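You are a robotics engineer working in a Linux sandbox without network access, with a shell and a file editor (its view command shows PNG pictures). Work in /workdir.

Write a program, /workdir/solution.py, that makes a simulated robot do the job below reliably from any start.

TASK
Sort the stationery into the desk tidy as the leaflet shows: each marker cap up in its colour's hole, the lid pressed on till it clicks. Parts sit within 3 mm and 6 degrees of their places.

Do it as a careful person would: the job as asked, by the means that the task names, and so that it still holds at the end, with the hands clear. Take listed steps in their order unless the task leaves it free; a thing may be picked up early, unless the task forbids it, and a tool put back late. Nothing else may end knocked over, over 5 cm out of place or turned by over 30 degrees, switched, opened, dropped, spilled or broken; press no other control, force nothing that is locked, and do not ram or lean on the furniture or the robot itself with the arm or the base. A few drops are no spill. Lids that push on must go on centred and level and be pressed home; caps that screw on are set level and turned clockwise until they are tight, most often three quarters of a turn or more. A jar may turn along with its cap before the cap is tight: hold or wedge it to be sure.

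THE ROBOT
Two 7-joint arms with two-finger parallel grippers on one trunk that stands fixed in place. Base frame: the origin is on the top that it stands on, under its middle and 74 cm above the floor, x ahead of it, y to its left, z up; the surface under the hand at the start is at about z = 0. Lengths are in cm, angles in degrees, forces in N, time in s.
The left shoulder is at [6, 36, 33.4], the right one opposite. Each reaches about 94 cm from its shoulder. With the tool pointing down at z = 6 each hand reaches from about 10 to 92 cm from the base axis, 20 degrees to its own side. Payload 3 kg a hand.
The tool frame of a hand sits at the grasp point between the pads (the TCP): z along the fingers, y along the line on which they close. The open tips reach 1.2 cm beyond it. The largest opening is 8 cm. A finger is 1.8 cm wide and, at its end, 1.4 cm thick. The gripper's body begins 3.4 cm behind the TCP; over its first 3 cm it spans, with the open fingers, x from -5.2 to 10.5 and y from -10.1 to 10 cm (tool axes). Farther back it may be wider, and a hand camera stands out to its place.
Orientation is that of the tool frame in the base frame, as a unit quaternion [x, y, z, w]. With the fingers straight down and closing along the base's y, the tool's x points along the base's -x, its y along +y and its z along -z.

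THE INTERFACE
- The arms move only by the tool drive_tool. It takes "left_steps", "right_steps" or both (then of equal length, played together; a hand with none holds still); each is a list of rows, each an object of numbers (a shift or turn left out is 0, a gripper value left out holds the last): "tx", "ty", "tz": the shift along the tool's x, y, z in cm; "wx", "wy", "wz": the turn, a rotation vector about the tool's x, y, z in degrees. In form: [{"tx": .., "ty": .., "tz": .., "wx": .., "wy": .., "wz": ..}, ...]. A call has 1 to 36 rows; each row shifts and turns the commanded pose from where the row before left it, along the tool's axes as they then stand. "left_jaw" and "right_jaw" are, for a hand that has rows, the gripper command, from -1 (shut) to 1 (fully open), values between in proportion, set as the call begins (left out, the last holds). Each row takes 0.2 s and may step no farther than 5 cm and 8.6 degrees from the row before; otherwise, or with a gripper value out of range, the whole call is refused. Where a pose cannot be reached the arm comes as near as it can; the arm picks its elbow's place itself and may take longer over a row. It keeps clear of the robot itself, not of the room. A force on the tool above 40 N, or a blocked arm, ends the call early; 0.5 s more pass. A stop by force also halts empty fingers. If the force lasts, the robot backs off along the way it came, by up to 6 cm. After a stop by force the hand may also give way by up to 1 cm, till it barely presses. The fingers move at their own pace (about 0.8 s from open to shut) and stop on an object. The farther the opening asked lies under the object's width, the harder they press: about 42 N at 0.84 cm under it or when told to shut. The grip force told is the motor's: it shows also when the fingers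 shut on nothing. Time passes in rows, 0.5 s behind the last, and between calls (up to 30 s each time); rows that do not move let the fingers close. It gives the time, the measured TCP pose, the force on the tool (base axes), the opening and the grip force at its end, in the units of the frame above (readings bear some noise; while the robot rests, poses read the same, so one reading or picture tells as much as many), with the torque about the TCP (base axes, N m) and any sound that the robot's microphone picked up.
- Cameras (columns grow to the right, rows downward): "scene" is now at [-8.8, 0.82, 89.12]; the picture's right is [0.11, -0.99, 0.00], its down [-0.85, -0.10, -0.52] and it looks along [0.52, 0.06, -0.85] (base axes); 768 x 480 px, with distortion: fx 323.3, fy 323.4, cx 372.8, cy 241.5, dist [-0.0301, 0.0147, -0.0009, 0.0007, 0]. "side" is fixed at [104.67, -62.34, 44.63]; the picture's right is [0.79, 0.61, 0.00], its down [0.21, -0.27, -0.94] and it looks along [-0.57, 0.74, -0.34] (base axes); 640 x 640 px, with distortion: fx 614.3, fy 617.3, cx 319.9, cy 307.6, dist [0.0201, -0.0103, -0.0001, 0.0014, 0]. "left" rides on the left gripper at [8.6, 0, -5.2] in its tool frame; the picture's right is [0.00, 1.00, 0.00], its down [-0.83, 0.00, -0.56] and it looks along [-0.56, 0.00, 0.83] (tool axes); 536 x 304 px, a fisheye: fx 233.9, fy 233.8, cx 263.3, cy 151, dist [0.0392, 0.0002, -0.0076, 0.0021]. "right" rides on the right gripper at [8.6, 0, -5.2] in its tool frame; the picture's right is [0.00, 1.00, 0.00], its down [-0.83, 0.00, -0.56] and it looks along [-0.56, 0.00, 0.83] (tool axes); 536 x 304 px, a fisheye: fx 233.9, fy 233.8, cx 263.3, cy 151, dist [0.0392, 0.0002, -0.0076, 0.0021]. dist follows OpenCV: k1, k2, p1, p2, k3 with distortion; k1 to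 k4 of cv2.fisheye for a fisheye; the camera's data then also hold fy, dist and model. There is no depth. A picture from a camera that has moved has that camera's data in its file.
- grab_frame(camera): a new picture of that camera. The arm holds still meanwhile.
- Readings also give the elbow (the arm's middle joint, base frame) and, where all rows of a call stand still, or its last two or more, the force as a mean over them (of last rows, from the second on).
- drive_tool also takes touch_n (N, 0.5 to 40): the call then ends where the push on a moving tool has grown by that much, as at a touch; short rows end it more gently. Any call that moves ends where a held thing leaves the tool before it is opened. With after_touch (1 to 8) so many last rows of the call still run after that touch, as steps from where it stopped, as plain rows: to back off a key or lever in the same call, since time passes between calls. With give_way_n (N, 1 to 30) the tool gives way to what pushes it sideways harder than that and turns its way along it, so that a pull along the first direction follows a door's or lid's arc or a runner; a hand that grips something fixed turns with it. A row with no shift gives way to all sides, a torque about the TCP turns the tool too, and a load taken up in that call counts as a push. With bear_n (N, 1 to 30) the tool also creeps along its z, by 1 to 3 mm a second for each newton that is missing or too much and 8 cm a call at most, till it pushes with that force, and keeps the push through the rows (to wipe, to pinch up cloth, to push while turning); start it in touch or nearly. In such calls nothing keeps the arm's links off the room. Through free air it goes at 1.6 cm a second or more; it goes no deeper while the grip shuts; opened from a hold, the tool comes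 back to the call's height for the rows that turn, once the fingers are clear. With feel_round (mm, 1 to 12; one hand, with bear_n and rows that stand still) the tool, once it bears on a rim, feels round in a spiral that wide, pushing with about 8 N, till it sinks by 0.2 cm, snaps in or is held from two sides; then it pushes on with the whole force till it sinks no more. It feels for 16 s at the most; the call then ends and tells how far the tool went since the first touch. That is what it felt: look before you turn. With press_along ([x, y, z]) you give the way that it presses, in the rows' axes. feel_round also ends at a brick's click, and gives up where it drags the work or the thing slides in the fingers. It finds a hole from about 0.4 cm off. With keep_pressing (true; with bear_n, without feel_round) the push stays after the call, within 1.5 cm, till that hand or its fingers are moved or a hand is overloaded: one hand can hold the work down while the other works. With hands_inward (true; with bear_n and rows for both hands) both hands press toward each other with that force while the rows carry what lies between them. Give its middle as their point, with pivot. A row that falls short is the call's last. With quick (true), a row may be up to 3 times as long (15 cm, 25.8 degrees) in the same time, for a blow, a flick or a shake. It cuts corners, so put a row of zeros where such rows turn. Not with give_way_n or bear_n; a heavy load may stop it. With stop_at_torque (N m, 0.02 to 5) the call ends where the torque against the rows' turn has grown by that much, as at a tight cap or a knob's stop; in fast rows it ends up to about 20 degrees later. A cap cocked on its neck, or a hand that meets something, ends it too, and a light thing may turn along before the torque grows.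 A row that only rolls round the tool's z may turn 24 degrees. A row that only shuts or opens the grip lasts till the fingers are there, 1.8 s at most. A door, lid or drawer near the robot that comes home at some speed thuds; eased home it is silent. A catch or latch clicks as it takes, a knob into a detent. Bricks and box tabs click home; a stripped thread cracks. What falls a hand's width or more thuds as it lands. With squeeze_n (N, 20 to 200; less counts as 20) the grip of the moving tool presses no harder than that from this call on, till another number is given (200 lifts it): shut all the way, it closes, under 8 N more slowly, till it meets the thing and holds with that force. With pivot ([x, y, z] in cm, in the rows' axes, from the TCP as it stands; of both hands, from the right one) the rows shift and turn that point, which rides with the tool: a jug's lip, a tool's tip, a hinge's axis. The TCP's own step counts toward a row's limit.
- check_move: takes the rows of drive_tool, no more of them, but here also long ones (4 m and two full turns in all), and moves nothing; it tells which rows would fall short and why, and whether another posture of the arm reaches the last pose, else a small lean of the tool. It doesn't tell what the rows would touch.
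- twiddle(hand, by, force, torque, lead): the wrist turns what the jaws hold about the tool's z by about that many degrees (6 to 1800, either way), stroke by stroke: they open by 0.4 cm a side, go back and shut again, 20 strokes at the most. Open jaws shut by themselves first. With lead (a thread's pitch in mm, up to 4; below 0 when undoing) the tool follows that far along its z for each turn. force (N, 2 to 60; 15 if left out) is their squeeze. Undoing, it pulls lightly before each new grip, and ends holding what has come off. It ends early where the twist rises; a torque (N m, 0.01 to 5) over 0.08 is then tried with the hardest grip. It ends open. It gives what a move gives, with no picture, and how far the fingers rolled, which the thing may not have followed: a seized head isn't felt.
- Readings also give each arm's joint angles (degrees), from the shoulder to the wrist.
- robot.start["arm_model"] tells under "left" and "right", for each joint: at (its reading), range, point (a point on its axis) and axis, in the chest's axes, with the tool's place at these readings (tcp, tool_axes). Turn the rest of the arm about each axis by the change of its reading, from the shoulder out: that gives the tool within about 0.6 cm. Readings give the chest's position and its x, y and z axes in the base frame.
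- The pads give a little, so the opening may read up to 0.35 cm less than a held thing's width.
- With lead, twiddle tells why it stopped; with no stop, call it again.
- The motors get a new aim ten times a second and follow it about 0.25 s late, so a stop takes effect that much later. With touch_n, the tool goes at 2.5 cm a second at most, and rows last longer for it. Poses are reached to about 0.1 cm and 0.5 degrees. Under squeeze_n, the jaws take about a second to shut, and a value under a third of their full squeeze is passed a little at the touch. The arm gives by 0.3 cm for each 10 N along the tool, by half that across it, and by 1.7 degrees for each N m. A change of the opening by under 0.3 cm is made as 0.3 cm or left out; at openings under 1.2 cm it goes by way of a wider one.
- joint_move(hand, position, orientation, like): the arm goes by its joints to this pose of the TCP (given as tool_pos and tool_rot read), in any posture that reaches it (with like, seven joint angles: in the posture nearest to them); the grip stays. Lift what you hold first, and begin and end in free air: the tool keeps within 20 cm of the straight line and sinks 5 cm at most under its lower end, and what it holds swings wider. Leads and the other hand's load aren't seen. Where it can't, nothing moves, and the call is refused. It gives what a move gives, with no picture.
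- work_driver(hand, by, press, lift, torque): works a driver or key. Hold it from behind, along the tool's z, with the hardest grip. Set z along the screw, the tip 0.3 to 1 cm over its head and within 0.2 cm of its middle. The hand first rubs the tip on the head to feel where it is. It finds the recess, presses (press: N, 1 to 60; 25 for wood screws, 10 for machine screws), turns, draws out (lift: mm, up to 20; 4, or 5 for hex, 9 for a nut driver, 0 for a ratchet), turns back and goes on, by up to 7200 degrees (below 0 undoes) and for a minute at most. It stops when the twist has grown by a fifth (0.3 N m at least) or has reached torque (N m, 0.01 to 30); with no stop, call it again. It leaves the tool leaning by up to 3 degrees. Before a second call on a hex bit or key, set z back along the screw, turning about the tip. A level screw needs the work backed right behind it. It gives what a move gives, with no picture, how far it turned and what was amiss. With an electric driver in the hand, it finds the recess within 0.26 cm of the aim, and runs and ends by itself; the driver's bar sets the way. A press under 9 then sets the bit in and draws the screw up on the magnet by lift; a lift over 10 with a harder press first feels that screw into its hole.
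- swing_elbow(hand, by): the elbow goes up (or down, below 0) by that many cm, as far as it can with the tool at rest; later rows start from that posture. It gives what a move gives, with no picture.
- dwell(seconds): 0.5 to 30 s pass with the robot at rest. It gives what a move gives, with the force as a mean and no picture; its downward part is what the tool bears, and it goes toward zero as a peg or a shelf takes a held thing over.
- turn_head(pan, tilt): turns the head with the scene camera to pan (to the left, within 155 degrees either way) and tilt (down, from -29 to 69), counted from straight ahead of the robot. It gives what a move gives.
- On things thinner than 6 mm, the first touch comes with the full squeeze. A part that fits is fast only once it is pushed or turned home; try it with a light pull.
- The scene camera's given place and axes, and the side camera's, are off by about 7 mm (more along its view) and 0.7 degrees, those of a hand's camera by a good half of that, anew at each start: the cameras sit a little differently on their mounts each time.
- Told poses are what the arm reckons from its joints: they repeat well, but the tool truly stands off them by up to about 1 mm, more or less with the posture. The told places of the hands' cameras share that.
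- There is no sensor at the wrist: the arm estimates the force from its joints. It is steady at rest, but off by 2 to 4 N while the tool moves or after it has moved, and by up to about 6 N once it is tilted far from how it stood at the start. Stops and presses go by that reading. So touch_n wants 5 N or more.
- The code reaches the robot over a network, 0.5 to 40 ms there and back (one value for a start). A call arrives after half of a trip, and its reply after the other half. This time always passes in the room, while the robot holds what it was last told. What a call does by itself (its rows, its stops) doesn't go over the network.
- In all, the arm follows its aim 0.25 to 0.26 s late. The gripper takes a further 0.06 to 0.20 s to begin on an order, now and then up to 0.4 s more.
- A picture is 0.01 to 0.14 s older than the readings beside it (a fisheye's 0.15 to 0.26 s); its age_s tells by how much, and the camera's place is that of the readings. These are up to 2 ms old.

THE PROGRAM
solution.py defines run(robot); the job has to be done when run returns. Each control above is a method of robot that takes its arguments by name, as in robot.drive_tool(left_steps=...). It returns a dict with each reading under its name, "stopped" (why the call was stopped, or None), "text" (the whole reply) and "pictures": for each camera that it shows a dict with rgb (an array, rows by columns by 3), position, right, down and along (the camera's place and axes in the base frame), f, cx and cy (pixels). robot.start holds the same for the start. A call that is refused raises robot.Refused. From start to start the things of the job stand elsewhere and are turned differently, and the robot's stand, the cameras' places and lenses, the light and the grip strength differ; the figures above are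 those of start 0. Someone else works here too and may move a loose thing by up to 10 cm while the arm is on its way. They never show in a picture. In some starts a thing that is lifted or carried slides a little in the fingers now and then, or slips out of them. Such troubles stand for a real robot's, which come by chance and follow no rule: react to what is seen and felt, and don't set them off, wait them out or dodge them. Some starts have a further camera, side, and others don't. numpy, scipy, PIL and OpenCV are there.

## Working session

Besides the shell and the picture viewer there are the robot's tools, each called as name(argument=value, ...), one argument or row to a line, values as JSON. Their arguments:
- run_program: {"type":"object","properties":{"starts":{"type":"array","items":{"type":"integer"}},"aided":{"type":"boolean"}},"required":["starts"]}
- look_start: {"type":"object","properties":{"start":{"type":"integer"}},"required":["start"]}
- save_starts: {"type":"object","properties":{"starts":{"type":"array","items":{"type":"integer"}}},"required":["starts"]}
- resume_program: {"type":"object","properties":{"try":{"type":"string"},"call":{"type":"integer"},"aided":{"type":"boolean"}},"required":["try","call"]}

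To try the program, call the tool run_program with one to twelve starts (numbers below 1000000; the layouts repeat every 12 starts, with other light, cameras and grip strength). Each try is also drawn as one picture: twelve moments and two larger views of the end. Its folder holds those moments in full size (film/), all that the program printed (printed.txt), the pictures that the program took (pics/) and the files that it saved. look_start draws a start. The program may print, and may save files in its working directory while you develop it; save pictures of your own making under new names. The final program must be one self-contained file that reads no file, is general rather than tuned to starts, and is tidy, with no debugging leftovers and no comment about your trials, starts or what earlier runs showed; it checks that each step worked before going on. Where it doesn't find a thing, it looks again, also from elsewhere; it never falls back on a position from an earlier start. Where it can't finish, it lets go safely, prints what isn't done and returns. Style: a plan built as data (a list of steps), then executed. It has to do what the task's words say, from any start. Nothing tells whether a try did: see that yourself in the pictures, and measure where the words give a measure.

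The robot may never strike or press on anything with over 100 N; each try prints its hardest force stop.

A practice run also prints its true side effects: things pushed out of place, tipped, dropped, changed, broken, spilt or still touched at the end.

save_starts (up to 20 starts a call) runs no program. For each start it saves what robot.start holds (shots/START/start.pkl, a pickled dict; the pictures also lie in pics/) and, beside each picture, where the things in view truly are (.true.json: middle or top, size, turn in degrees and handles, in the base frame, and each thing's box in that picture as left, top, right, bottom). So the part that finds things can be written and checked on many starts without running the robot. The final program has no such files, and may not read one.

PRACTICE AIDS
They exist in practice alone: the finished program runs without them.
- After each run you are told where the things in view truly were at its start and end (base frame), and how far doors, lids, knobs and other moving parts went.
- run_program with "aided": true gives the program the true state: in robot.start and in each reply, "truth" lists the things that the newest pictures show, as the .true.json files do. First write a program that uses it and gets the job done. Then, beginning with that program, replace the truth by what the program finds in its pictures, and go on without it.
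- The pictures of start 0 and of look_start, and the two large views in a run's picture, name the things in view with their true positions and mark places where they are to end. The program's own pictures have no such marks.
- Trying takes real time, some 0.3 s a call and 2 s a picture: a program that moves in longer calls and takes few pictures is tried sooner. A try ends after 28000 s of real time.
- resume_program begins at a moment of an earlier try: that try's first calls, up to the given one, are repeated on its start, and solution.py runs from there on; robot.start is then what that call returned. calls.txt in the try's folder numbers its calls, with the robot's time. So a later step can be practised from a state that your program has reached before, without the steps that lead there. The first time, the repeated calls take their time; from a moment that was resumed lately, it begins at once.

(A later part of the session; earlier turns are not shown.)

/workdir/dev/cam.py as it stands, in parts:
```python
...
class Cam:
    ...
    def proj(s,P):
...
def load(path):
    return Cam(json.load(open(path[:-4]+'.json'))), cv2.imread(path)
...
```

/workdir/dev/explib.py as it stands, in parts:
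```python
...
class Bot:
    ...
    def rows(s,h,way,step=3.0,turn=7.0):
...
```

View /tmp/a.png

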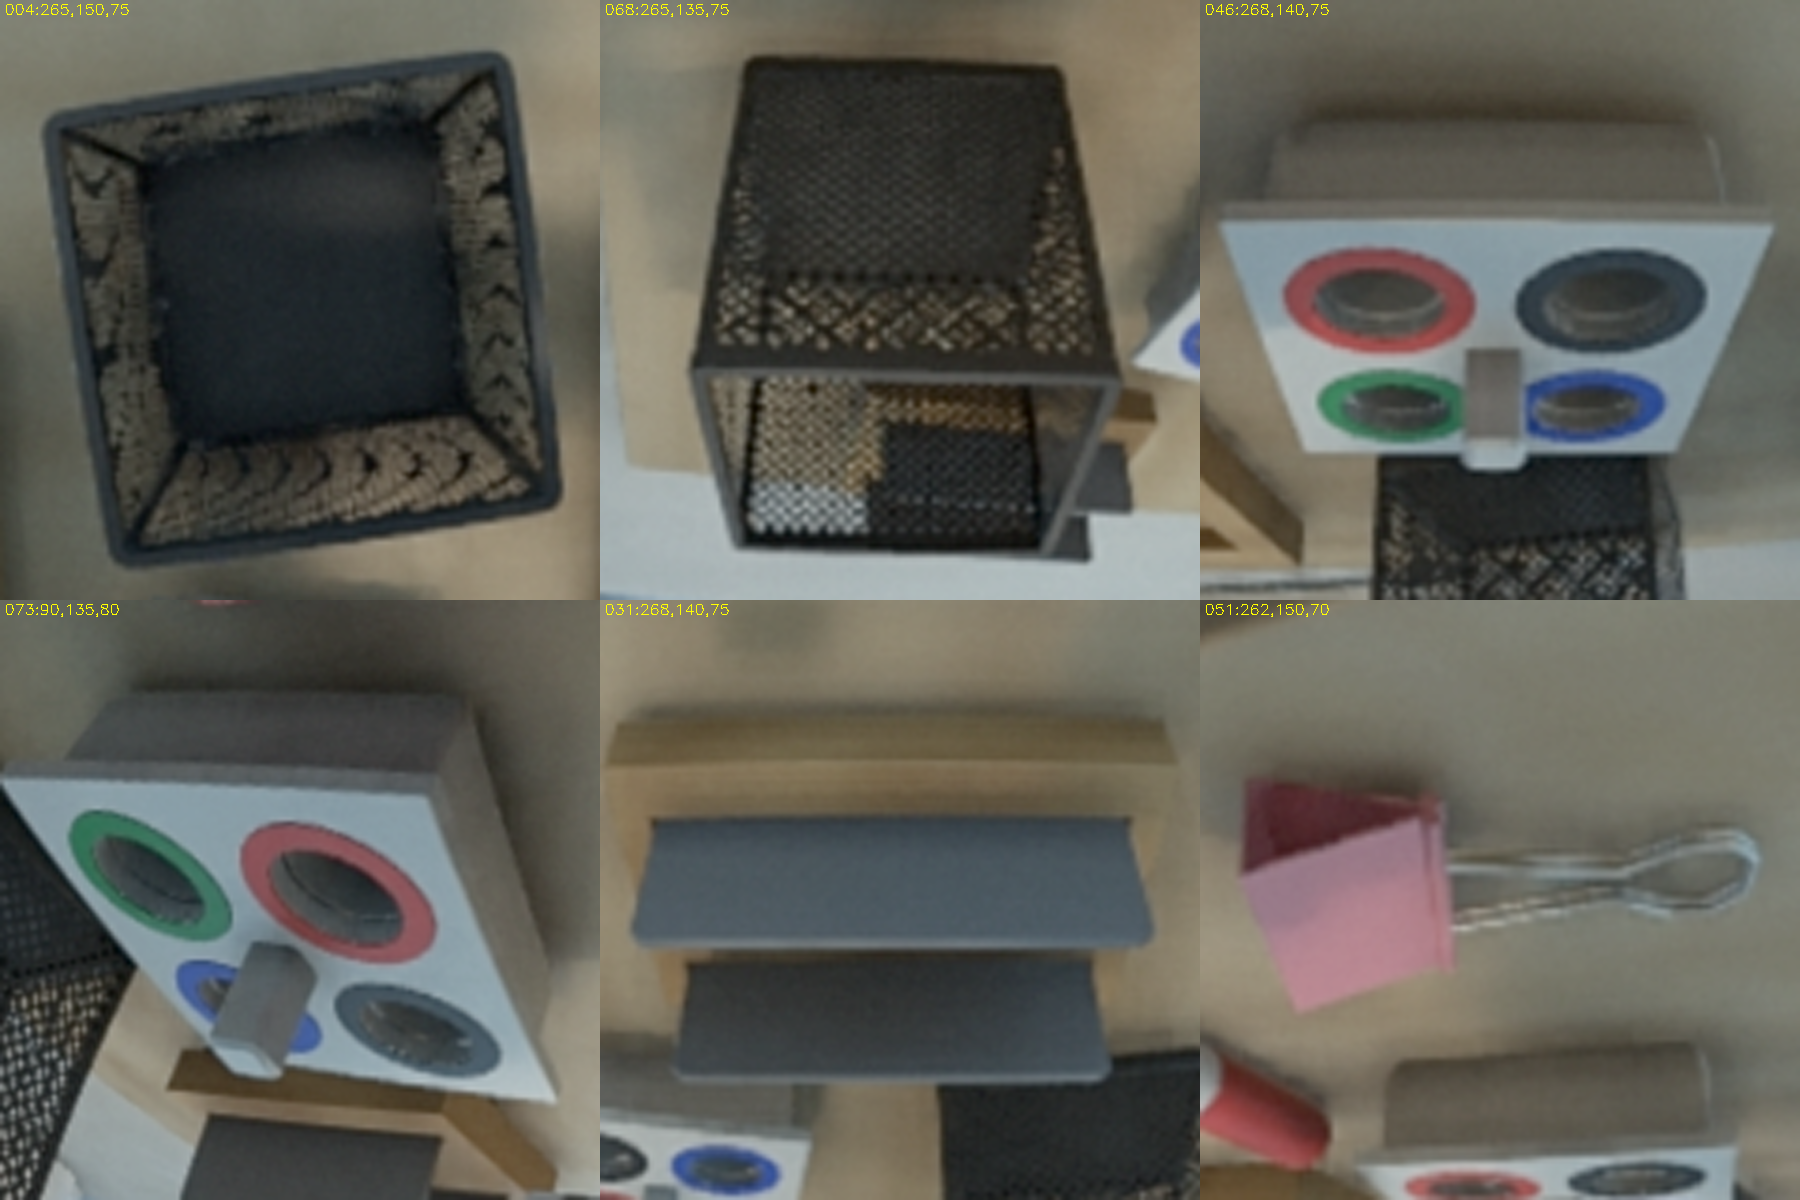

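View /tmp/b.png

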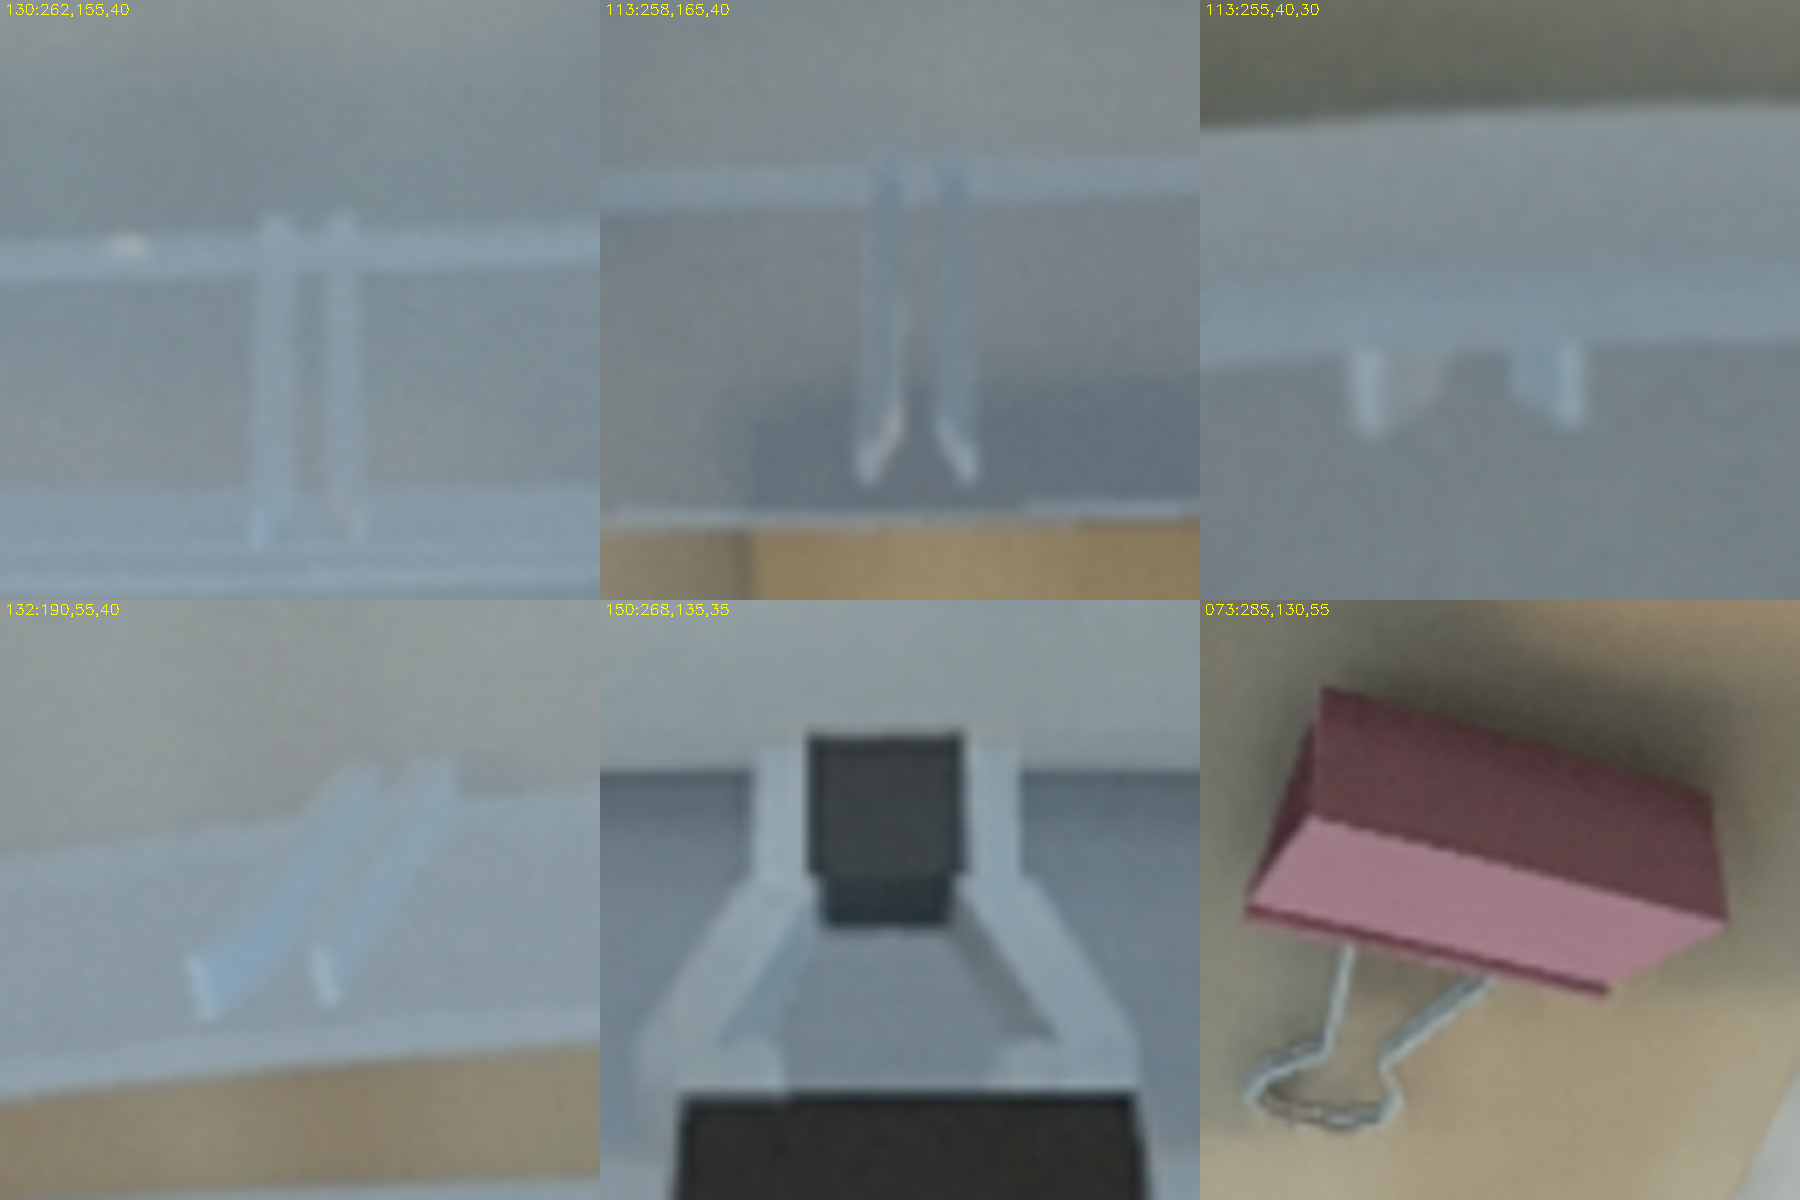

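```bash
mkdir -p /workdir/src; cd /workdir/src; cat > 10_geometry.py <<'EOF'

# ---------------------------------------------------------------- geometry (cm, degrees)

X, Y, Z = np.eye(3)


def unit(v):
    v = np.asarray(v, float)
    return v / (np.linalg.norm(v, axis=-1, keepdims=True) + 1e-12)


def shift(x=0.0, y=0.0, z=0.0):
    T = np.eye(4)
    T[:3, 3] = x, y, z
    return T


def turn(axis, degrees):
    T = np.eye(4)
    T[:3, :3] = cv2.Rodrigues(np.radians(degrees) * np.asarray(axis, float))[0]
    return T


def frame(rotation, position):
    T = np.eye(4)
    T[:3, :3], T[:3, 3] = rotation, position
    return T


def inverse(T):
    return frame(T[:3, :3].T, -T[:3, :3].T @ T[:3, 3])


def apply(T, points):
    return np.asarray(points, float) @ T[:3, :3].T + T[:3, 3]


def rotation_vector(R):
    return Rotation.from_matrix(R[:3, :3]).as_rotvec()


def from_twist(twist):
    return frame(cv2.Rodrigues(np.array(twist[3:], float))[0], twist[:3])


def to_twist(T):
    return np.r_[T[:3, 3], rotation_vector(T)]


def gap(A, B):
    """Distance and angle between two poses."""
    twist = to_twist(inverse(A) @ B)
    return np.linalg.norm(twist[:3]), np.degrees(np.linalg.norm(twist[3:]))


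def blend(A, B, share):
    twist = to_twist(inverse(A) @ B)
    return A @ from_twist(twist * share)


def heading(T):
    return np.degrees(np.arctan2(T[1, 0], T[0, 0]))


def lean(T):
    return np.degrees(np.arccos(np.clip(T[2, 2], -1, 1)))


def box(x, y, z):
    """A box as (middle, half size); each extent is a pair, or a half size about zero."""
    span = np.array([(-e, e) if np.isscalar(e) else sorted(e) for e in (x, y, z)], float)
    return np.array([span.mean(1), (span[:, 1] - span[:, 0]) / 2])


def hidden(eye, points, boxes):
    """Which points lie behind one of the boxes, seen from the eye (all in the boxes' frame)."""
    way = points - eye
    way = np.where(np.abs(way) < 1e-9, 1e-9, way)[:, None]
    a = (boxes[:, 0] - boxes[:, 1] - eye) / way
    b = (boxes[:, 0] + boxes[:, 1] - eye) / way
    enter, leave = np.minimum(a, b).max(2), np.maximum(a, b).min(2)
    return ((enter < leave) & (leave > 0) & (enter < 1)).any(1)


def box_distance(points, boxes):
    """Signed distance of each point from the nearest box."""
    q = np.abs(points[:, None] - boxes[:, 0]) - boxes[:, 1]
    return (np.linalg.norm(np.maximum(q, 0), axis=2) + np.minimum(q.max(2), 0)).min(1)
EOF
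cat > 00_head.py <<'EOF'
import itertools

import cv2
import numpy as np
from scipy.spatial.transform import Rotation
EOF
cat > ../dev/survey.py <<'EOF'
import sys,glob,json,pickle
exec(open('/workdir/src/00_head.py').read()); exec(open('/workdir/src/10_geometry.py').read())
from cam import Cam
MOUNT=frame(np.array([[0,1,0],[-.8262,0,-.5634],[-.5634,0,.8262]]).T,[8.62,0,-5.22])
class V:
    def __init__(s,f):
        s.f=f; s.name=f.split('_')[-1][:-4]; d=json.load(open(f[:-4]+'.json')); s.c=Cam(d); s.told=frame(s.c.R,s.c.p); s.c.R=np.eye(3); s.c.p=np.zeros(3)
        s.rgb=cv2.imread(f)[...,::-1].copy(); s.im=cv2.GaussianBlur(s.rgb.astype(np.float32),(0,0),0.6); s.tool=s.told@inverse(MOUNT); s.jit=np.eye(4)
CONVEX,CONCAVE,FLAT,RIDGE=0,1,2,3
class M:
    def __init__(s,counts): s.rows=[]; s.boxes=[]; s.counts=counts; s.i=0; s.tags=[]
    def line(s,a,b,na,da,nb,db,kind=CONVEX,tag='',trim=0.3,step=0.4):
        a=np.array(a,float);b=np.array(b,float);L=np.linalg.norm(b-a);t=(b-a)/L
        if s.i>=len(s.counts): s.counts.append(max(1,int((L-2*trim)/step)+1))
        n=s.counts[s.i]; s.i+=1
        for u in (np.linspace(trim,L-trim,n) if n>1 else [L/2]):
            s.rows.append(np.r_[a+t*u,t,na,da,nb,db,kind]); s.tags.append(tag)
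    def rect(s,cx,hx,hy,z,top,side,out=1,up=1,kind=CONVEX,tag='',trim=.3):
        for d,h,k in ((X,hx,hy),(-X,hx,hy),(Y,hy,hx),(-Y,hy,hx)):
            t=np.cross(Z,d); c=np.array([cx,0,z])+d*h
            sg=-1 if kind==CONVEX else 1
            s.line(c-t*k,c+t*k,Z*up,sg*out*d*top,out*d,sg*up*Z*side,kind,tag,trim)
    def block(s,hx,hy,z0,z1,tag,cx=0,bottom=True,r=0,top=9):
        s.rect(cx,hx,hy,z1,min(top,2*min(hx,hy)),z1-z0,tag=tag+'top',trim=min(.3+r,min(hx,hy)*.8))
        if bottom: s.rect(cx,hx,hy,z0,2*min(hx,hy),z1-z0,up=-1,tag=tag+'bot',trim=min(.3+r,min(hx,hy)*.8))
        if z1-z0>1 and r==0:
            for a in (1,-1):
                for b in (1,-1): s.line([cx+a*hx,b*hy,z0],[cx+a*hx,b*hy,z1],a*X,-b*Y*2*hy,b*Y,-a*X*2*hx,tag=tag+'vert')
    def circle(s,c,r,wi,wo,tag,n=20):
        for a in np.arange(n)*2*np.pi/n:
            d=np.array([np.cos(a),np.sin(a),0]); s.rows.append(np.r_[np.array(c)+r*d,np.cross(Z,d),Z,-d*wi,Z,d*wo,FLAT]); s.tags.append(tag)
def base(m,d,eye):
    m.block(17,6,0,1.8,'',top=1.2)
    for c,hx,hy,t in ((d['px'],d['pa'],d['pb'],'p'),(d['cx'],d['ca'],d['cb'],'c')):
        m.rect(c,hx,hy,1.8,1.2,1.8-d[t+'z'],out=-1,tag=t+'top'); m.rect(c,hx,hy,d[t+'z'],5,1.8-d[t+'z'],out=-1,kind=CONCAVE,tag=t+'floor')
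    m.boxes=[box(17,(d['cb'],6),(0,1.8)),box(17,(-6,-d['cb']),(0,1.8)),box((-17,d['px']-d['pa']),6,(0,1.8)),box((d['px']+d['pa'],d['cx']-d['ca']),6,(0,1.8)),box((d['cx']+d['ca'],17),6,(0,1.8)),box(17,6,(0,.7)),box((-17,-7),(d['pb'],6),(0,1.8)),box((-17,-7),(-6,-d['pb']),(0,1.8))]
def memo(m,d,eye):
    m.block(d['a'],d['b'],0,d['h'],''); m.boxes=[box(d['a'],d['b'],(0,d['h']))]
def pot(m,d,eye):
    m.rect(0,d['a'],d['a'],d['h'],7,9,tag='top',trim=.7); m.rect(0,d['b'],d['b'],0,7,9,up=-1,tag='bot',trim=.7); m.rect(0,d['i'],d['i'],d['h'],.3,9,out=-1,tag='in',trim=.7)
    for a in (1,-1):
        for b in (1,-1): m.line([a*d['v'],b*d['v'],.6],[a*d['v'],b*d['v'],8.2],a*X,-b*Y*7,b*Y,-a*X*7,tag='vert')
    m.boxes=[box((3.55,3.65),3.65,(0,9)),box((-3.55,-3.65),3.65,(0,9)),box(3.65,(3.55,3.65),(0,9)),box(3.65,(-3.55,-3.65),(0,9))]
def grid(m,d,eye):
    m.block(d['a'],d['a'],d['u'],d['t'],'pl'); m.rect(0,d['b'],d['b'],0,6,2,up=-1,tag='plug',trim=.8); m.block(d['p'],d['p'],d['t'],d['h'],'post',bottom=False)
    for a in (1,-1):
        for b in (1,-1):
            m.circle([a*d['c'],b*d['c'],d['t']],d['ro'],.45,.5,'ro'); m.circle([a*d['c'],b*d['c'],d['t']],d['ri'],1,.45,'ri')
    m.boxes=[box(d['a'],d['a'],(d['u'],d['t'])),box(d['b'],d['b'],(0,d['u'])),box(d['p'],d['p'],(0,d['h']))]
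def holder(m,d,eye):
    m.block(3.4,5,0,1.6,'',top=1.2); m.boxes=[box(3.4,5,(0,1.6))]
def divider(m,d,eye):
    m.block(d['t'],d['l'],1.1,d['h'],'',bottom=False); m.boxes=[box(d['t'],d['l'],(0,d['h']))]
def lid(m,d,eye):
    m.rect(0,d['a'],d['b'],d['h'],.3,d['h'],tag='top',trim=1.3); m.rect(0,d['a'],d['b'],0,.3,d['h'],up=-1,tag='bot',trim=1.3); m.block(d['ha'],d['hb'],d['h0'],d['h1'],'h',r=.3)
    m.boxes=[box(d['ha'],d['hb'],(d['h0'],d['h1'])),box(d['a'],d['b'],(0,d['h']))]
def case(m,d,eye):
    m.rect(0,d['a'],d['b'],d['h'],9,4,tag='top',trim=1.2); m.rect(0,d['a0'],d['b0'],0,9,4,up=-1,tag='bot',trim=1.2)
    m.boxes=[box(.1,.1,.1)]
def marker(m,d,eye):
    e=unit([eye[0],eye[1],0]); sd=np.cross(Z,e); D=np.hypot(eye[0],eye[1])
    for z0,z1,r,t in ((-6.,d['z3'],d['rb'],'body'),(d['z4']+.2,6.2,d['rc'],'cap')):
        for sg in (1,-1):
            n=e*r/D+sg*sd*np.sqrt(1-(r/D)**2); m.line(n*r+Z*z0,n*r+Z*z1,e,-n*1.6,-e,-n*1.6,tag=t)
    for k in ('z1','z2','z3','z4'):
        for a in np.radians([-40,-20,0,20,40]):
            n=e*np.cos(a)+sd*np.sin(a); m.rows.append(np.r_[n*.8+Z*d[k],np.cross(Z,n),n,Z*1.,n,-Z*1.,FLAT]); m.tags.append(k)
    m.boxes=[box(.55,.55,6.7)]
def clip(m,d,eye):
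    w=d['w']; A=np.array([0,0,d['h']]); B=np.array([0,d['l'],d['k']]); C=np.zeros(3); nt=unit(np.cross(X,B-A)); 
    m.line(A-X*w,A+X*w,nt,B-A,-Y,C-A,tag='ridge'); m.line(C-X*w,C+X*w,-Z,Y*2,-Y,A-C,tag='foot'); m.line(B-X*w,B+X*w,nt,A-B,-Z,-Y*2,tag='lip')
    for sg in (1,-1):
        m.line(A+sg*X*w,B+sg*X*w,nt,-sg*X*4,sg*X,-Z*.7,tag='side'); m.line(A+sg*X*w,C+sg*X*w,-Y,-sg*X*4,sg*X,Y*1.5,tag='back')
    m.boxes=[box(w,(0,1),(0,.9))]
def P(x,y,z,yaw): return shift(x,y,z)@turn(Z,yaw)
def MK(x,y,yaw): return shift(x,y,1.73)@turn(Z,yaw)@turn(X,-90)
D=dict(base=dict(px=-11.3,pa=3.95,pb=3.95,pz=.8,cx=5.2,ca=10.4,cb=4.8,cz=.8),memo=dict(a=2.55,b=3.8,h=1.7),pot=dict(a=3.8,b=3.75,i=3.5,h=9,v=3.65),
  grid=dict(a=3.9,b=3.4,u=2.2,t=2.5,p=.45,h=4.4,c=1.85,ro=1.55,ri=1.05),holder={},divider=dict(t=.1,l=4.25,h=3.9),lid=dict(a=10.55,b=4.95,h=.9,ha=3,hb=.7,h0=.9,h1=2.8),case=dict(a=10.2,b=4.6,h=4.6,a0=10.2,b0=4.6),
  marker=dict(rb=.8,rc=.85,z1=-5.6,z2=-2.8,z3=-.3,z4=2.3),clip=dict(w=2.05,h=1.6,l=2.6,k=.3))
TH=[['base',P(46.5,11.8,.9,90)],['pot',P(42.5,-13.2,.9,98)],['grid',P(54.5,-13.7,.9,170)],['memo',P(64.5,24.1,.9,-74)],['memo',P(65.2,32.1,.9,101)],['holder',P(48,-24.7,.9,90)],
    ['divider',P(48,-26.7,1.4,90)],['divider',P(48,-22.7,1.4,90)],['lid',P(46,50,.9,180)],['case',P(46,36.8,.9,-178)],
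    ['marker',MK(62.8,-6.9,96)],['marker',MK(62.7,-.6,-94)],['marker',MK(62.6,5.1,83)],['marker',MK(62.6,10.9,94)],['clip',P(65,-16.2,.9,160)@shift(0,-3.5,0)]]
CN={k:[] for k in D}
def build(k,d,eye):
    m=M(CN[k]); globals()[k](m,d,eye); return np.array(m.rows),np.array(m.boxes),m.tags
FING=np.array([box(1.2,(3.7,5.6),(-1.4,1.4)),box(1.2,(-3.7,-5.6),(-1.4,1.4)),box(1.5,(3.7,7),(-4,-.7)),box(1.5,(-3.7,-7),(-4,-.7)),box(3.4,10.6,(-10,-3.4))])
def measure(v,ti,reach,mounts,BX):
    k,T=TH[ti]; C=v.told@mounts[v.name]@v.jit; eye=apply(inverse(T),C[:3,3]); R,bx,tags=build(k,D[k],eye)
    Pm,Tn,A,Da,B,Db=[R[:,3*i:3*i+3] for i in range(6)]; kind=R[:,18]; w=unit(eye-Pm); fa=(w*A).sum(1)>0; fb=(w*B).sum(1)>0
    ok=np.where(kind==CONVEX,fa|fb,fa&fb)
    if k in('case','lid','pot'): ok&=(fa!=fb)|np.array([t[0] in 'hi' for t in tags])
    Pw=apply(T,Pm+w*.35)
    for j,(k2,T2) in enumerate(TH):
        I=inverse(T2); ok&=~hidden(apply(I,C[:3,3]),apply(I,Pw),BX[j])
    I=inverse(v.tool); ok&=~hidden(apply(I,C[:3,3]),apply(I,Pw),FING)
    G=inverse(C)@T; pr=lambda q:v.c.proj(apply(G,q)); uv=pr(Pm); t=unit(pr(Pm+.05*Tn)-uv); n=np.c_[-t[:,1],t[:,0]]
    ok&=(uv[:,0]>6)&(uv[:,0]<530)&(uv[:,1]>6)&(uv[:,1]<298)&(np.hypot(uv[:,0]-267,uv[:,1]-152)<250)&(np.linalg.norm(eye-Pm,axis=1)<30)&(np.abs((w*Tn).sum(1))<.93)
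    wa=np.where(fa,((pr(Pm+Da)-uv)*n).sum(1),99); wb=np.where(fb,((pr(Pm+Db)-uv)*n).sum(1),99)
    if k!='divider': ok&=(np.abs(wa)>2.5)&(np.abs(wb)>2.5)
    else: ok&=(fa!=fb)
    i=np.flatnonzero(ok)
    if len(i)<4: return
    s=np.arange(-reach-1,reach+1.01,.5); g=uv[i,None,None]+s[None,:,None,None]*n[i,None,None]+np.array([-2,-1,0,1,2])[None,None,:,None]*t[i,None,None]
    g=g.reshape(len(i),-1,2).astype(np.float32); pf=cv2.remap(v.im,g[...,0],g[...,1],cv2.INTER_CUBIC).reshape(len(i),len(s),5,3).mean(2)
    r=np.linalg.norm(pf[:,2:]-pf[:,:-2],axis=2); s=s[1:-1]
    pk=(r[:,1:-1]>=r[:,:-2])&(r[:,1:-1]>r[:,2:]); sc=np.where(pk,np.minimum(r[:,1:-1],25)*np.exp(-.5*(s[1:-1]/(reach*.6))**2),0); j=sc.argmax(1)+1; a=np.arange(len(i))
    off=s[j]+.25*(r[a,j-1]-r[a,j+1])/(r[a,j-1]-2*r[a,j]+r[a,j+1]-1e-9); good=(sc.max(1)>0)&(r[a,j]>4); i=i[good]; off=off[good]; wt=np.minimum(r[a,j][good]/12,1)
    q=apply(G,Pm[i]); J=np.stack([((v.c.proj(q+1e-3*e)-uv[i])*n[i]).sum(1)/1e-3 for e in np.eye(3)],1); Jo=J@G[:3,:3]
    Jd=np.array([((build(k,{**D[k],nm:D[k][nm]+1e-3},eye)[0][i,:3]-Pm[i])*Jo).sum(1)/1e-3 for nm in D[k]]).T.reshape(len(i),len(D[k]))
    return dict(off=off,wt=wt,Jt=np.c_[Jo,np.cross(Pm[i],Jo)],Jc=np.c_[-J,-np.cross(q,J)],Jd=Jd,uv=uv[i],n=n[i],tags=[tags[x] for x in i])
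def solve(views,mounts,reach,dims,jit,use=None):
    ix={};N=0;pri=[];cur=[]
    def add(key,sig,c):
        nonlocal N; ix[key]=np.arange(N,N+len(sig)); N+=len(sig); pri.extend(sig); cur.extend(c)
    for h in mounts: add(h,[1]*3+[.02]*3,to_twist(mounts[h]))
    for j,(k,T) in enumerate(TH): add(j,[1,1,.01,.001,.001,.1] if k not in('marker','clip','divider') else [1,1,.1,.05,.05,.1] if k!='marker' else [1,1,1,.05,.05,.001],list(np.r_[0,0,T[2,3]-ZB if k not in('marker','clip','divider') else 0,0,0,0]))
    for k in D: add(k,[.2 if dims else 1e-5]*len(D[k]),[0]*len(D[k]))
    for v in views: add(v.f,[jit+1e-6]*3+[jit/40+1e-7]*3,to_twist(v.jit))
    H=np.diag(1/np.array(pri)**2); g=-np.array(cur)/np.array(pri)**2; BX=[build(k,D[k],np.ones(3)*9)[1] for k,T in TH]; out={}
    for v in views:
        for j,(k,T) in enumerate(TH):
            if use and k not in use: continue
            m=measure(v,j,reach,mounts,BX)
            if not m: continue
            out[v.f,j]=m; w=m['wt']/(1+(m['off']/(reach*.25))**2)/.6**2; J=np.c_[m['Jc'],m['Jc'],m['Jt'],m['Jd']]; c=np.r_[ix[v.name],ix[v.f],ix[j],ix[k]].astype(int)
            H[np.ix_(c,c)]+=J.T@(J*w[:,None]); g[c]+=J.T@(w*m['off'])
    x=np.linalg.solve(H,g)
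    for h in mounts: mounts[h]=mounts[h]@from_twist(x[ix[h]])
    for j in range(len(TH)): TH[j][1]=TH[j][1]@from_twist(x[ix[j]])
    for k in D:
        for nm,dx in zip(D[k],x[ix[k]]): D[k][nm]+=dx
    for v in views: v.jit=v.jit@from_twist(x[ix[v.f]])
    o=np.concatenate([m['off'] for m in out.values()]); print(reach,len(o),'med',np.median(np.abs(o)).round(3),{h:np.r_[to_twist(mounts[h])[:3],np.degrees(to_twist(mounts[h])[3:])].round(2).tolist() for h in mounts},flush=True)
    return out
ZB=.9
if __name__=='__main__':
    fs=[f for f in sorted(glob.glob('/workdir/runs/003_start5/pics/*.png')) if 0<int(f.split('/')[-1][:3])<140]
    views=[V(f) for f in fs]; mounts=dict(left=np.eye(4),right=np.eye(4))
    for r in (10,10,8,6,5,4): solve(views,mounts,r,False,0,('memo','holder','base','lid','grid','pot'))
    for r in (5,4,4,3,3): out=solve(views,mounts,r,True,0)
    for r in (3,3,2,2): out=solve(views,mounts,r,True,.04)
    for k in D: print(k,{a:round(float(b),3) for a,b in D[k].items()})
    for k,T in TH: print(k,T[:3,3].round(2),round(heading(T),2),round(lean(T),2))
    print('jit',np.array([to_twist(v.jit) for v in views]).std(0)*[1,1,1,57,57,57])
    pickle.dump((D,TH,mounts,{v.f:v.jit for v in views},out),open('survey.pkl','wb'))
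EOF
cd ../dev; time OMP_NUM_THREADS=1 python3 survey.py
```

```text
10 17760 med 1.956 {'left': [0.1, -0.16, 0.33, -0.21, -0.35, 0.13], 'right': [-0.09, 0.04, -0.17, -0.13, 0.01, 0.13]}
10 17713 med 1.044 {'left': [0.1, -0.23, 0.42, -0.36, -0.37, 0.23], 'right': [-0.12, 0.06, -0.3, -0.22, -0.07, 0.17]}
8 17558 med 0.712 {'left': [0.11, -0.25, 0.44, -0.43, -0.37, 0.26], 'right': [-0.12, 0.07, -0.36, -0.28, -0.15, 0.16]}
6 17392 med 0.575 {'left': [0.12, -0.27, 0.44, -0.47, -0.37, 0.27], 'right': [-0.12, 0.07, -0.38, -0.31, -0.17, 0.16]}
5 17293 med 0.529 {'left': [0.12, -0.28, 0.45, -0.5, -0.38, 0.27], 'right': [-0.12, 0.06, -0.39, -0.32, -0.18, 0.15]}
4 17189 med 0.502 {'left': [0.13, -0.29, 0.45, -0.54, -0.39, 0.27], 'right': [-0.13, 0.06, -0.39, -0.33, -0.17, 0.15]}
5 22735 med 0.543 {'left': [0.12, -0.28, 0.47, -0.49, -0.39, 0.26], 'right': [-0.14, 0.06, -0.38, -0.37, -0.15, 0.16]}
4 22478 med 0.312 {'left': [0.12, -0.28, 0.48, -0.49, -0.38, 0.27], 'right': [-0.14, 0.05, -0.38, -0.38, -0.13, 0.15]}
4 22479 med 0.291 {'left': [0.11, -0.28, 0.48, -0.5, -0.37, 0.27], 'right': [-0.14, 0.05, -0.38, -0.38, -0.12, 0.15]}
3 22399 med 0.282 {'left': [0.11, -0.29, 0.48, -0.51, -0.37, 0.27], 'right': [-0.15, 0.05, -0.38, -0.38, -0.13, 0.15]}
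3 22447 med 0.272 {'left': [0.11, -0.29, 0.48, -0.51, -0.37, 0.27], 'right': [-0.15, 0.05, -0.38, -0.38, -0.12, 0.15]}
3 22468 med 0.269 {'left': [0.1, -0.29, 0.44, -0.48, -0.31, 0.23], 'right': [-0.14, 0.04, -0.42, -0.38, -0.14, 0.15]}
3 22413 med 0.17 {'left': [0.1, -0.28, 0.43, -0.45, -0.3, 0.22], 'right': [-0.14, 0.04, -0.43, -0.38, -0.15, 0.15]}
2 22197 med 0.159 {'left': [0.09, -0.28, 0.43, -0.45, -0.29, 0.22], 'right': [-0.14, 0.04, -0.43, -0.38, -0.15, 0.15]}
2 22200 med 0.156 {'left': [0.09, -0.28, 0.43, -0.46, -0.29, 0.22], 'right': [-0.14, 0.03, -0.43, -0.39, -0.15, 0.16]}
base {'px': -11.819, 'pa': 3.9, 'pb': 3.907, 'pz': 1.009, 'cx': 5.208, 'ca': 10.31, 'cb': 4.707, 'cz': 1.002}
memo {'a': 2.559, 'b': 3.812, 'h': 1.684}
pot {'a': 3.775, 'b': 3.73, 'i': 3.475, 'h': 8.917, 'v': 3.68}
grid {'a': 3.905, 'b': 3.25, 'u': 2.201, 't': 2.579, 'p': 0.461, 'h': 4.313, 'c': 1.805, 'ro': 1.502, 'ri': 1.017}
holder {}
divider {'t': 0.117, 'l': 4.227, 'h': 3.846}
lid {'a': 10.593, 'b': 4.973, 'h': 0.948, 'ha': 3.004, 'hb': 0.713, 'h0': 1.164, 'h1': 2.691}
case {'a': 10.218, 'b': 4.605, 'h': 4.534, 'a0': 10.183, 'b0': 4.561}
marker {'rb': 0.839, 'rc': 0.862, 'z1': -5.671, 'z2': -2.828, 'z3': -0.241, 'z4': 2.386}
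clip {'w': 2.078, 'h': 1.68, 'l': 2.603, 'k': 0.737}
base [46.53 11.8   0.84] 89.93 0.03
pot [ 42.5  -13.25   0.95] 98.02 0.01
grid [ 54.54 -13.75   0.91] 169.98 0.03
memo [64.6  24.09  0.89] -74.02 0.29
memo [65.31 32.13  0.91] 100.55 0.17
holder [ 48.02 -24.8    0.86] 90.11 0.37
divider [ 48.04 -26.87   1.35] 89.83 1.98
divider [ 48.02 -22.77   1.44] 90.02 0.3
lid [46.08 50.11  0.91] 179.92 0.1
case [46.06 36.86  0.94] -178.06 0.06
marker [62.78 -6.96  1.75] 96.04 89.96
marker [62.89 -0.7   1.76] -93.98 89.86
marker [62.6   5.12  1.78] 82.88 90.06
marker [62.56 10.82  1.78] 93.95 90.05
clip [ 66.29 -12.94   0.82] 160.0 3.56
jit [0.0334041  0.03407724 0.03813667 0.03925136 0.0341261  0.03592259]
real	4m28.411s
user	4m26.396s
sys	0m0.415s
```

```bash
cd /workdir/dev; cat > rectv.py <<'EOF'
from survey import *
D2,TH2,mounts,jit,out=pickle.load(open('survey.pkl','rb'))
def rv(n,T,o,ex,ey,w,h,res,gain=True,tick=0.5):
    f=glob.glob(f'/workdir/runs/003_start5/pics/{n}_*.png')[0]; v=V(f); C=v.told@mounts[v.name]@jit.get(f,np.eye(4))
    u,vv=np.meshgrid((np.arange(int(w*res))+.5)/res-w/2,(np.arange(int(h*res))+.5)/res-h/2)
    Pw=np.array(o)+u[...,None]*np.array(ex)+vv[...,None]*np.array(ey)
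    m=v.c.proj(apply(inverse(C)@T,Pw)).astype(np.float32); im=cv2.remap(v.rgb[...,::-1],m[...,0],m[...,1],cv2.INTER_CUBIC).astype(float)
    if gain: lo,hi=np.percentile(im,[1,99.5]); im=(im-lo)/(hi-lo)*255
    im=np.clip(im,0,255).astype(np.uint8)
    for a in np.arange(-20,20,tick):
        for b in np.arange(-20,20,tick):
            x,y=int((a+w/2)*res),int((b+h/2)*res)
            cv2.circle(im,(x,y),3 if a==0 or b==0 else 1,(0,0,255),-1)
    cv2.putText(im,f'{n} o={o}',(4,14),0,.5,(0,255,255),1); return im
if __name__=='__main__':
    T=TH2[9][1]; Tc=TH2[14][1]
    a=[rv('113',T,(3.5,4.2,2.5),X,-Z,5,5,100),rv('115',T,(-3.5,4.2,2.5),X,-Z,5,5,100),rv('127',T,(3.5,-4.2,2.5),X,-Z,5,5,100),rv('130',T,(-3.5,-4.2,2.5),X,-Z,5,5,100)]
    b=[rv('113',T,(3.5,-4,4.3),X,Y,5,5,100),rv('115',T,(-3.5,-4,4.3),X,Y,5,5,100),rv('087',T,(3.5,4,4.3),X,Y,5,5,100),rv('087',T,(9,3.5,4.6),X,Y,5,5,100)]
    c=[rv('016',Tc,(0,3.5,.4),X,Y,8,8,62.5),rv('038',Tc,(0,3.5,.4),X,Y,8,8,62.5),rv('051',Tc,(-2.05,2,1),Y,-Z,5,5,100),rv('016',Tc,(2.05,2,1),Y,-Z,5,5,100)]
    cv2.imwrite('/tmp/a.png',np.vstack([np.hstack(a),np.hstack(b),np.hstack(c)]))
    def tool(n):
        return V(glob.glob(f'/workdir/runs/003_start5/pics/{n}_*.png')[0]).tool
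    Tl=shift(55.06,22.03,24.96)@np.diag([-1,1,-1,1.])
    cv2.imwrite('/tmp/b.png',np.hstack([rv('150',tool('148'),(.9,0,-2),Y,Z,10,10,80,tick=1),rv('154',Tl,(2,0,-6),X,Z,20,20,40,tick=1)]))
EOF
python3 rectv.py
```

```text
(no output)
```

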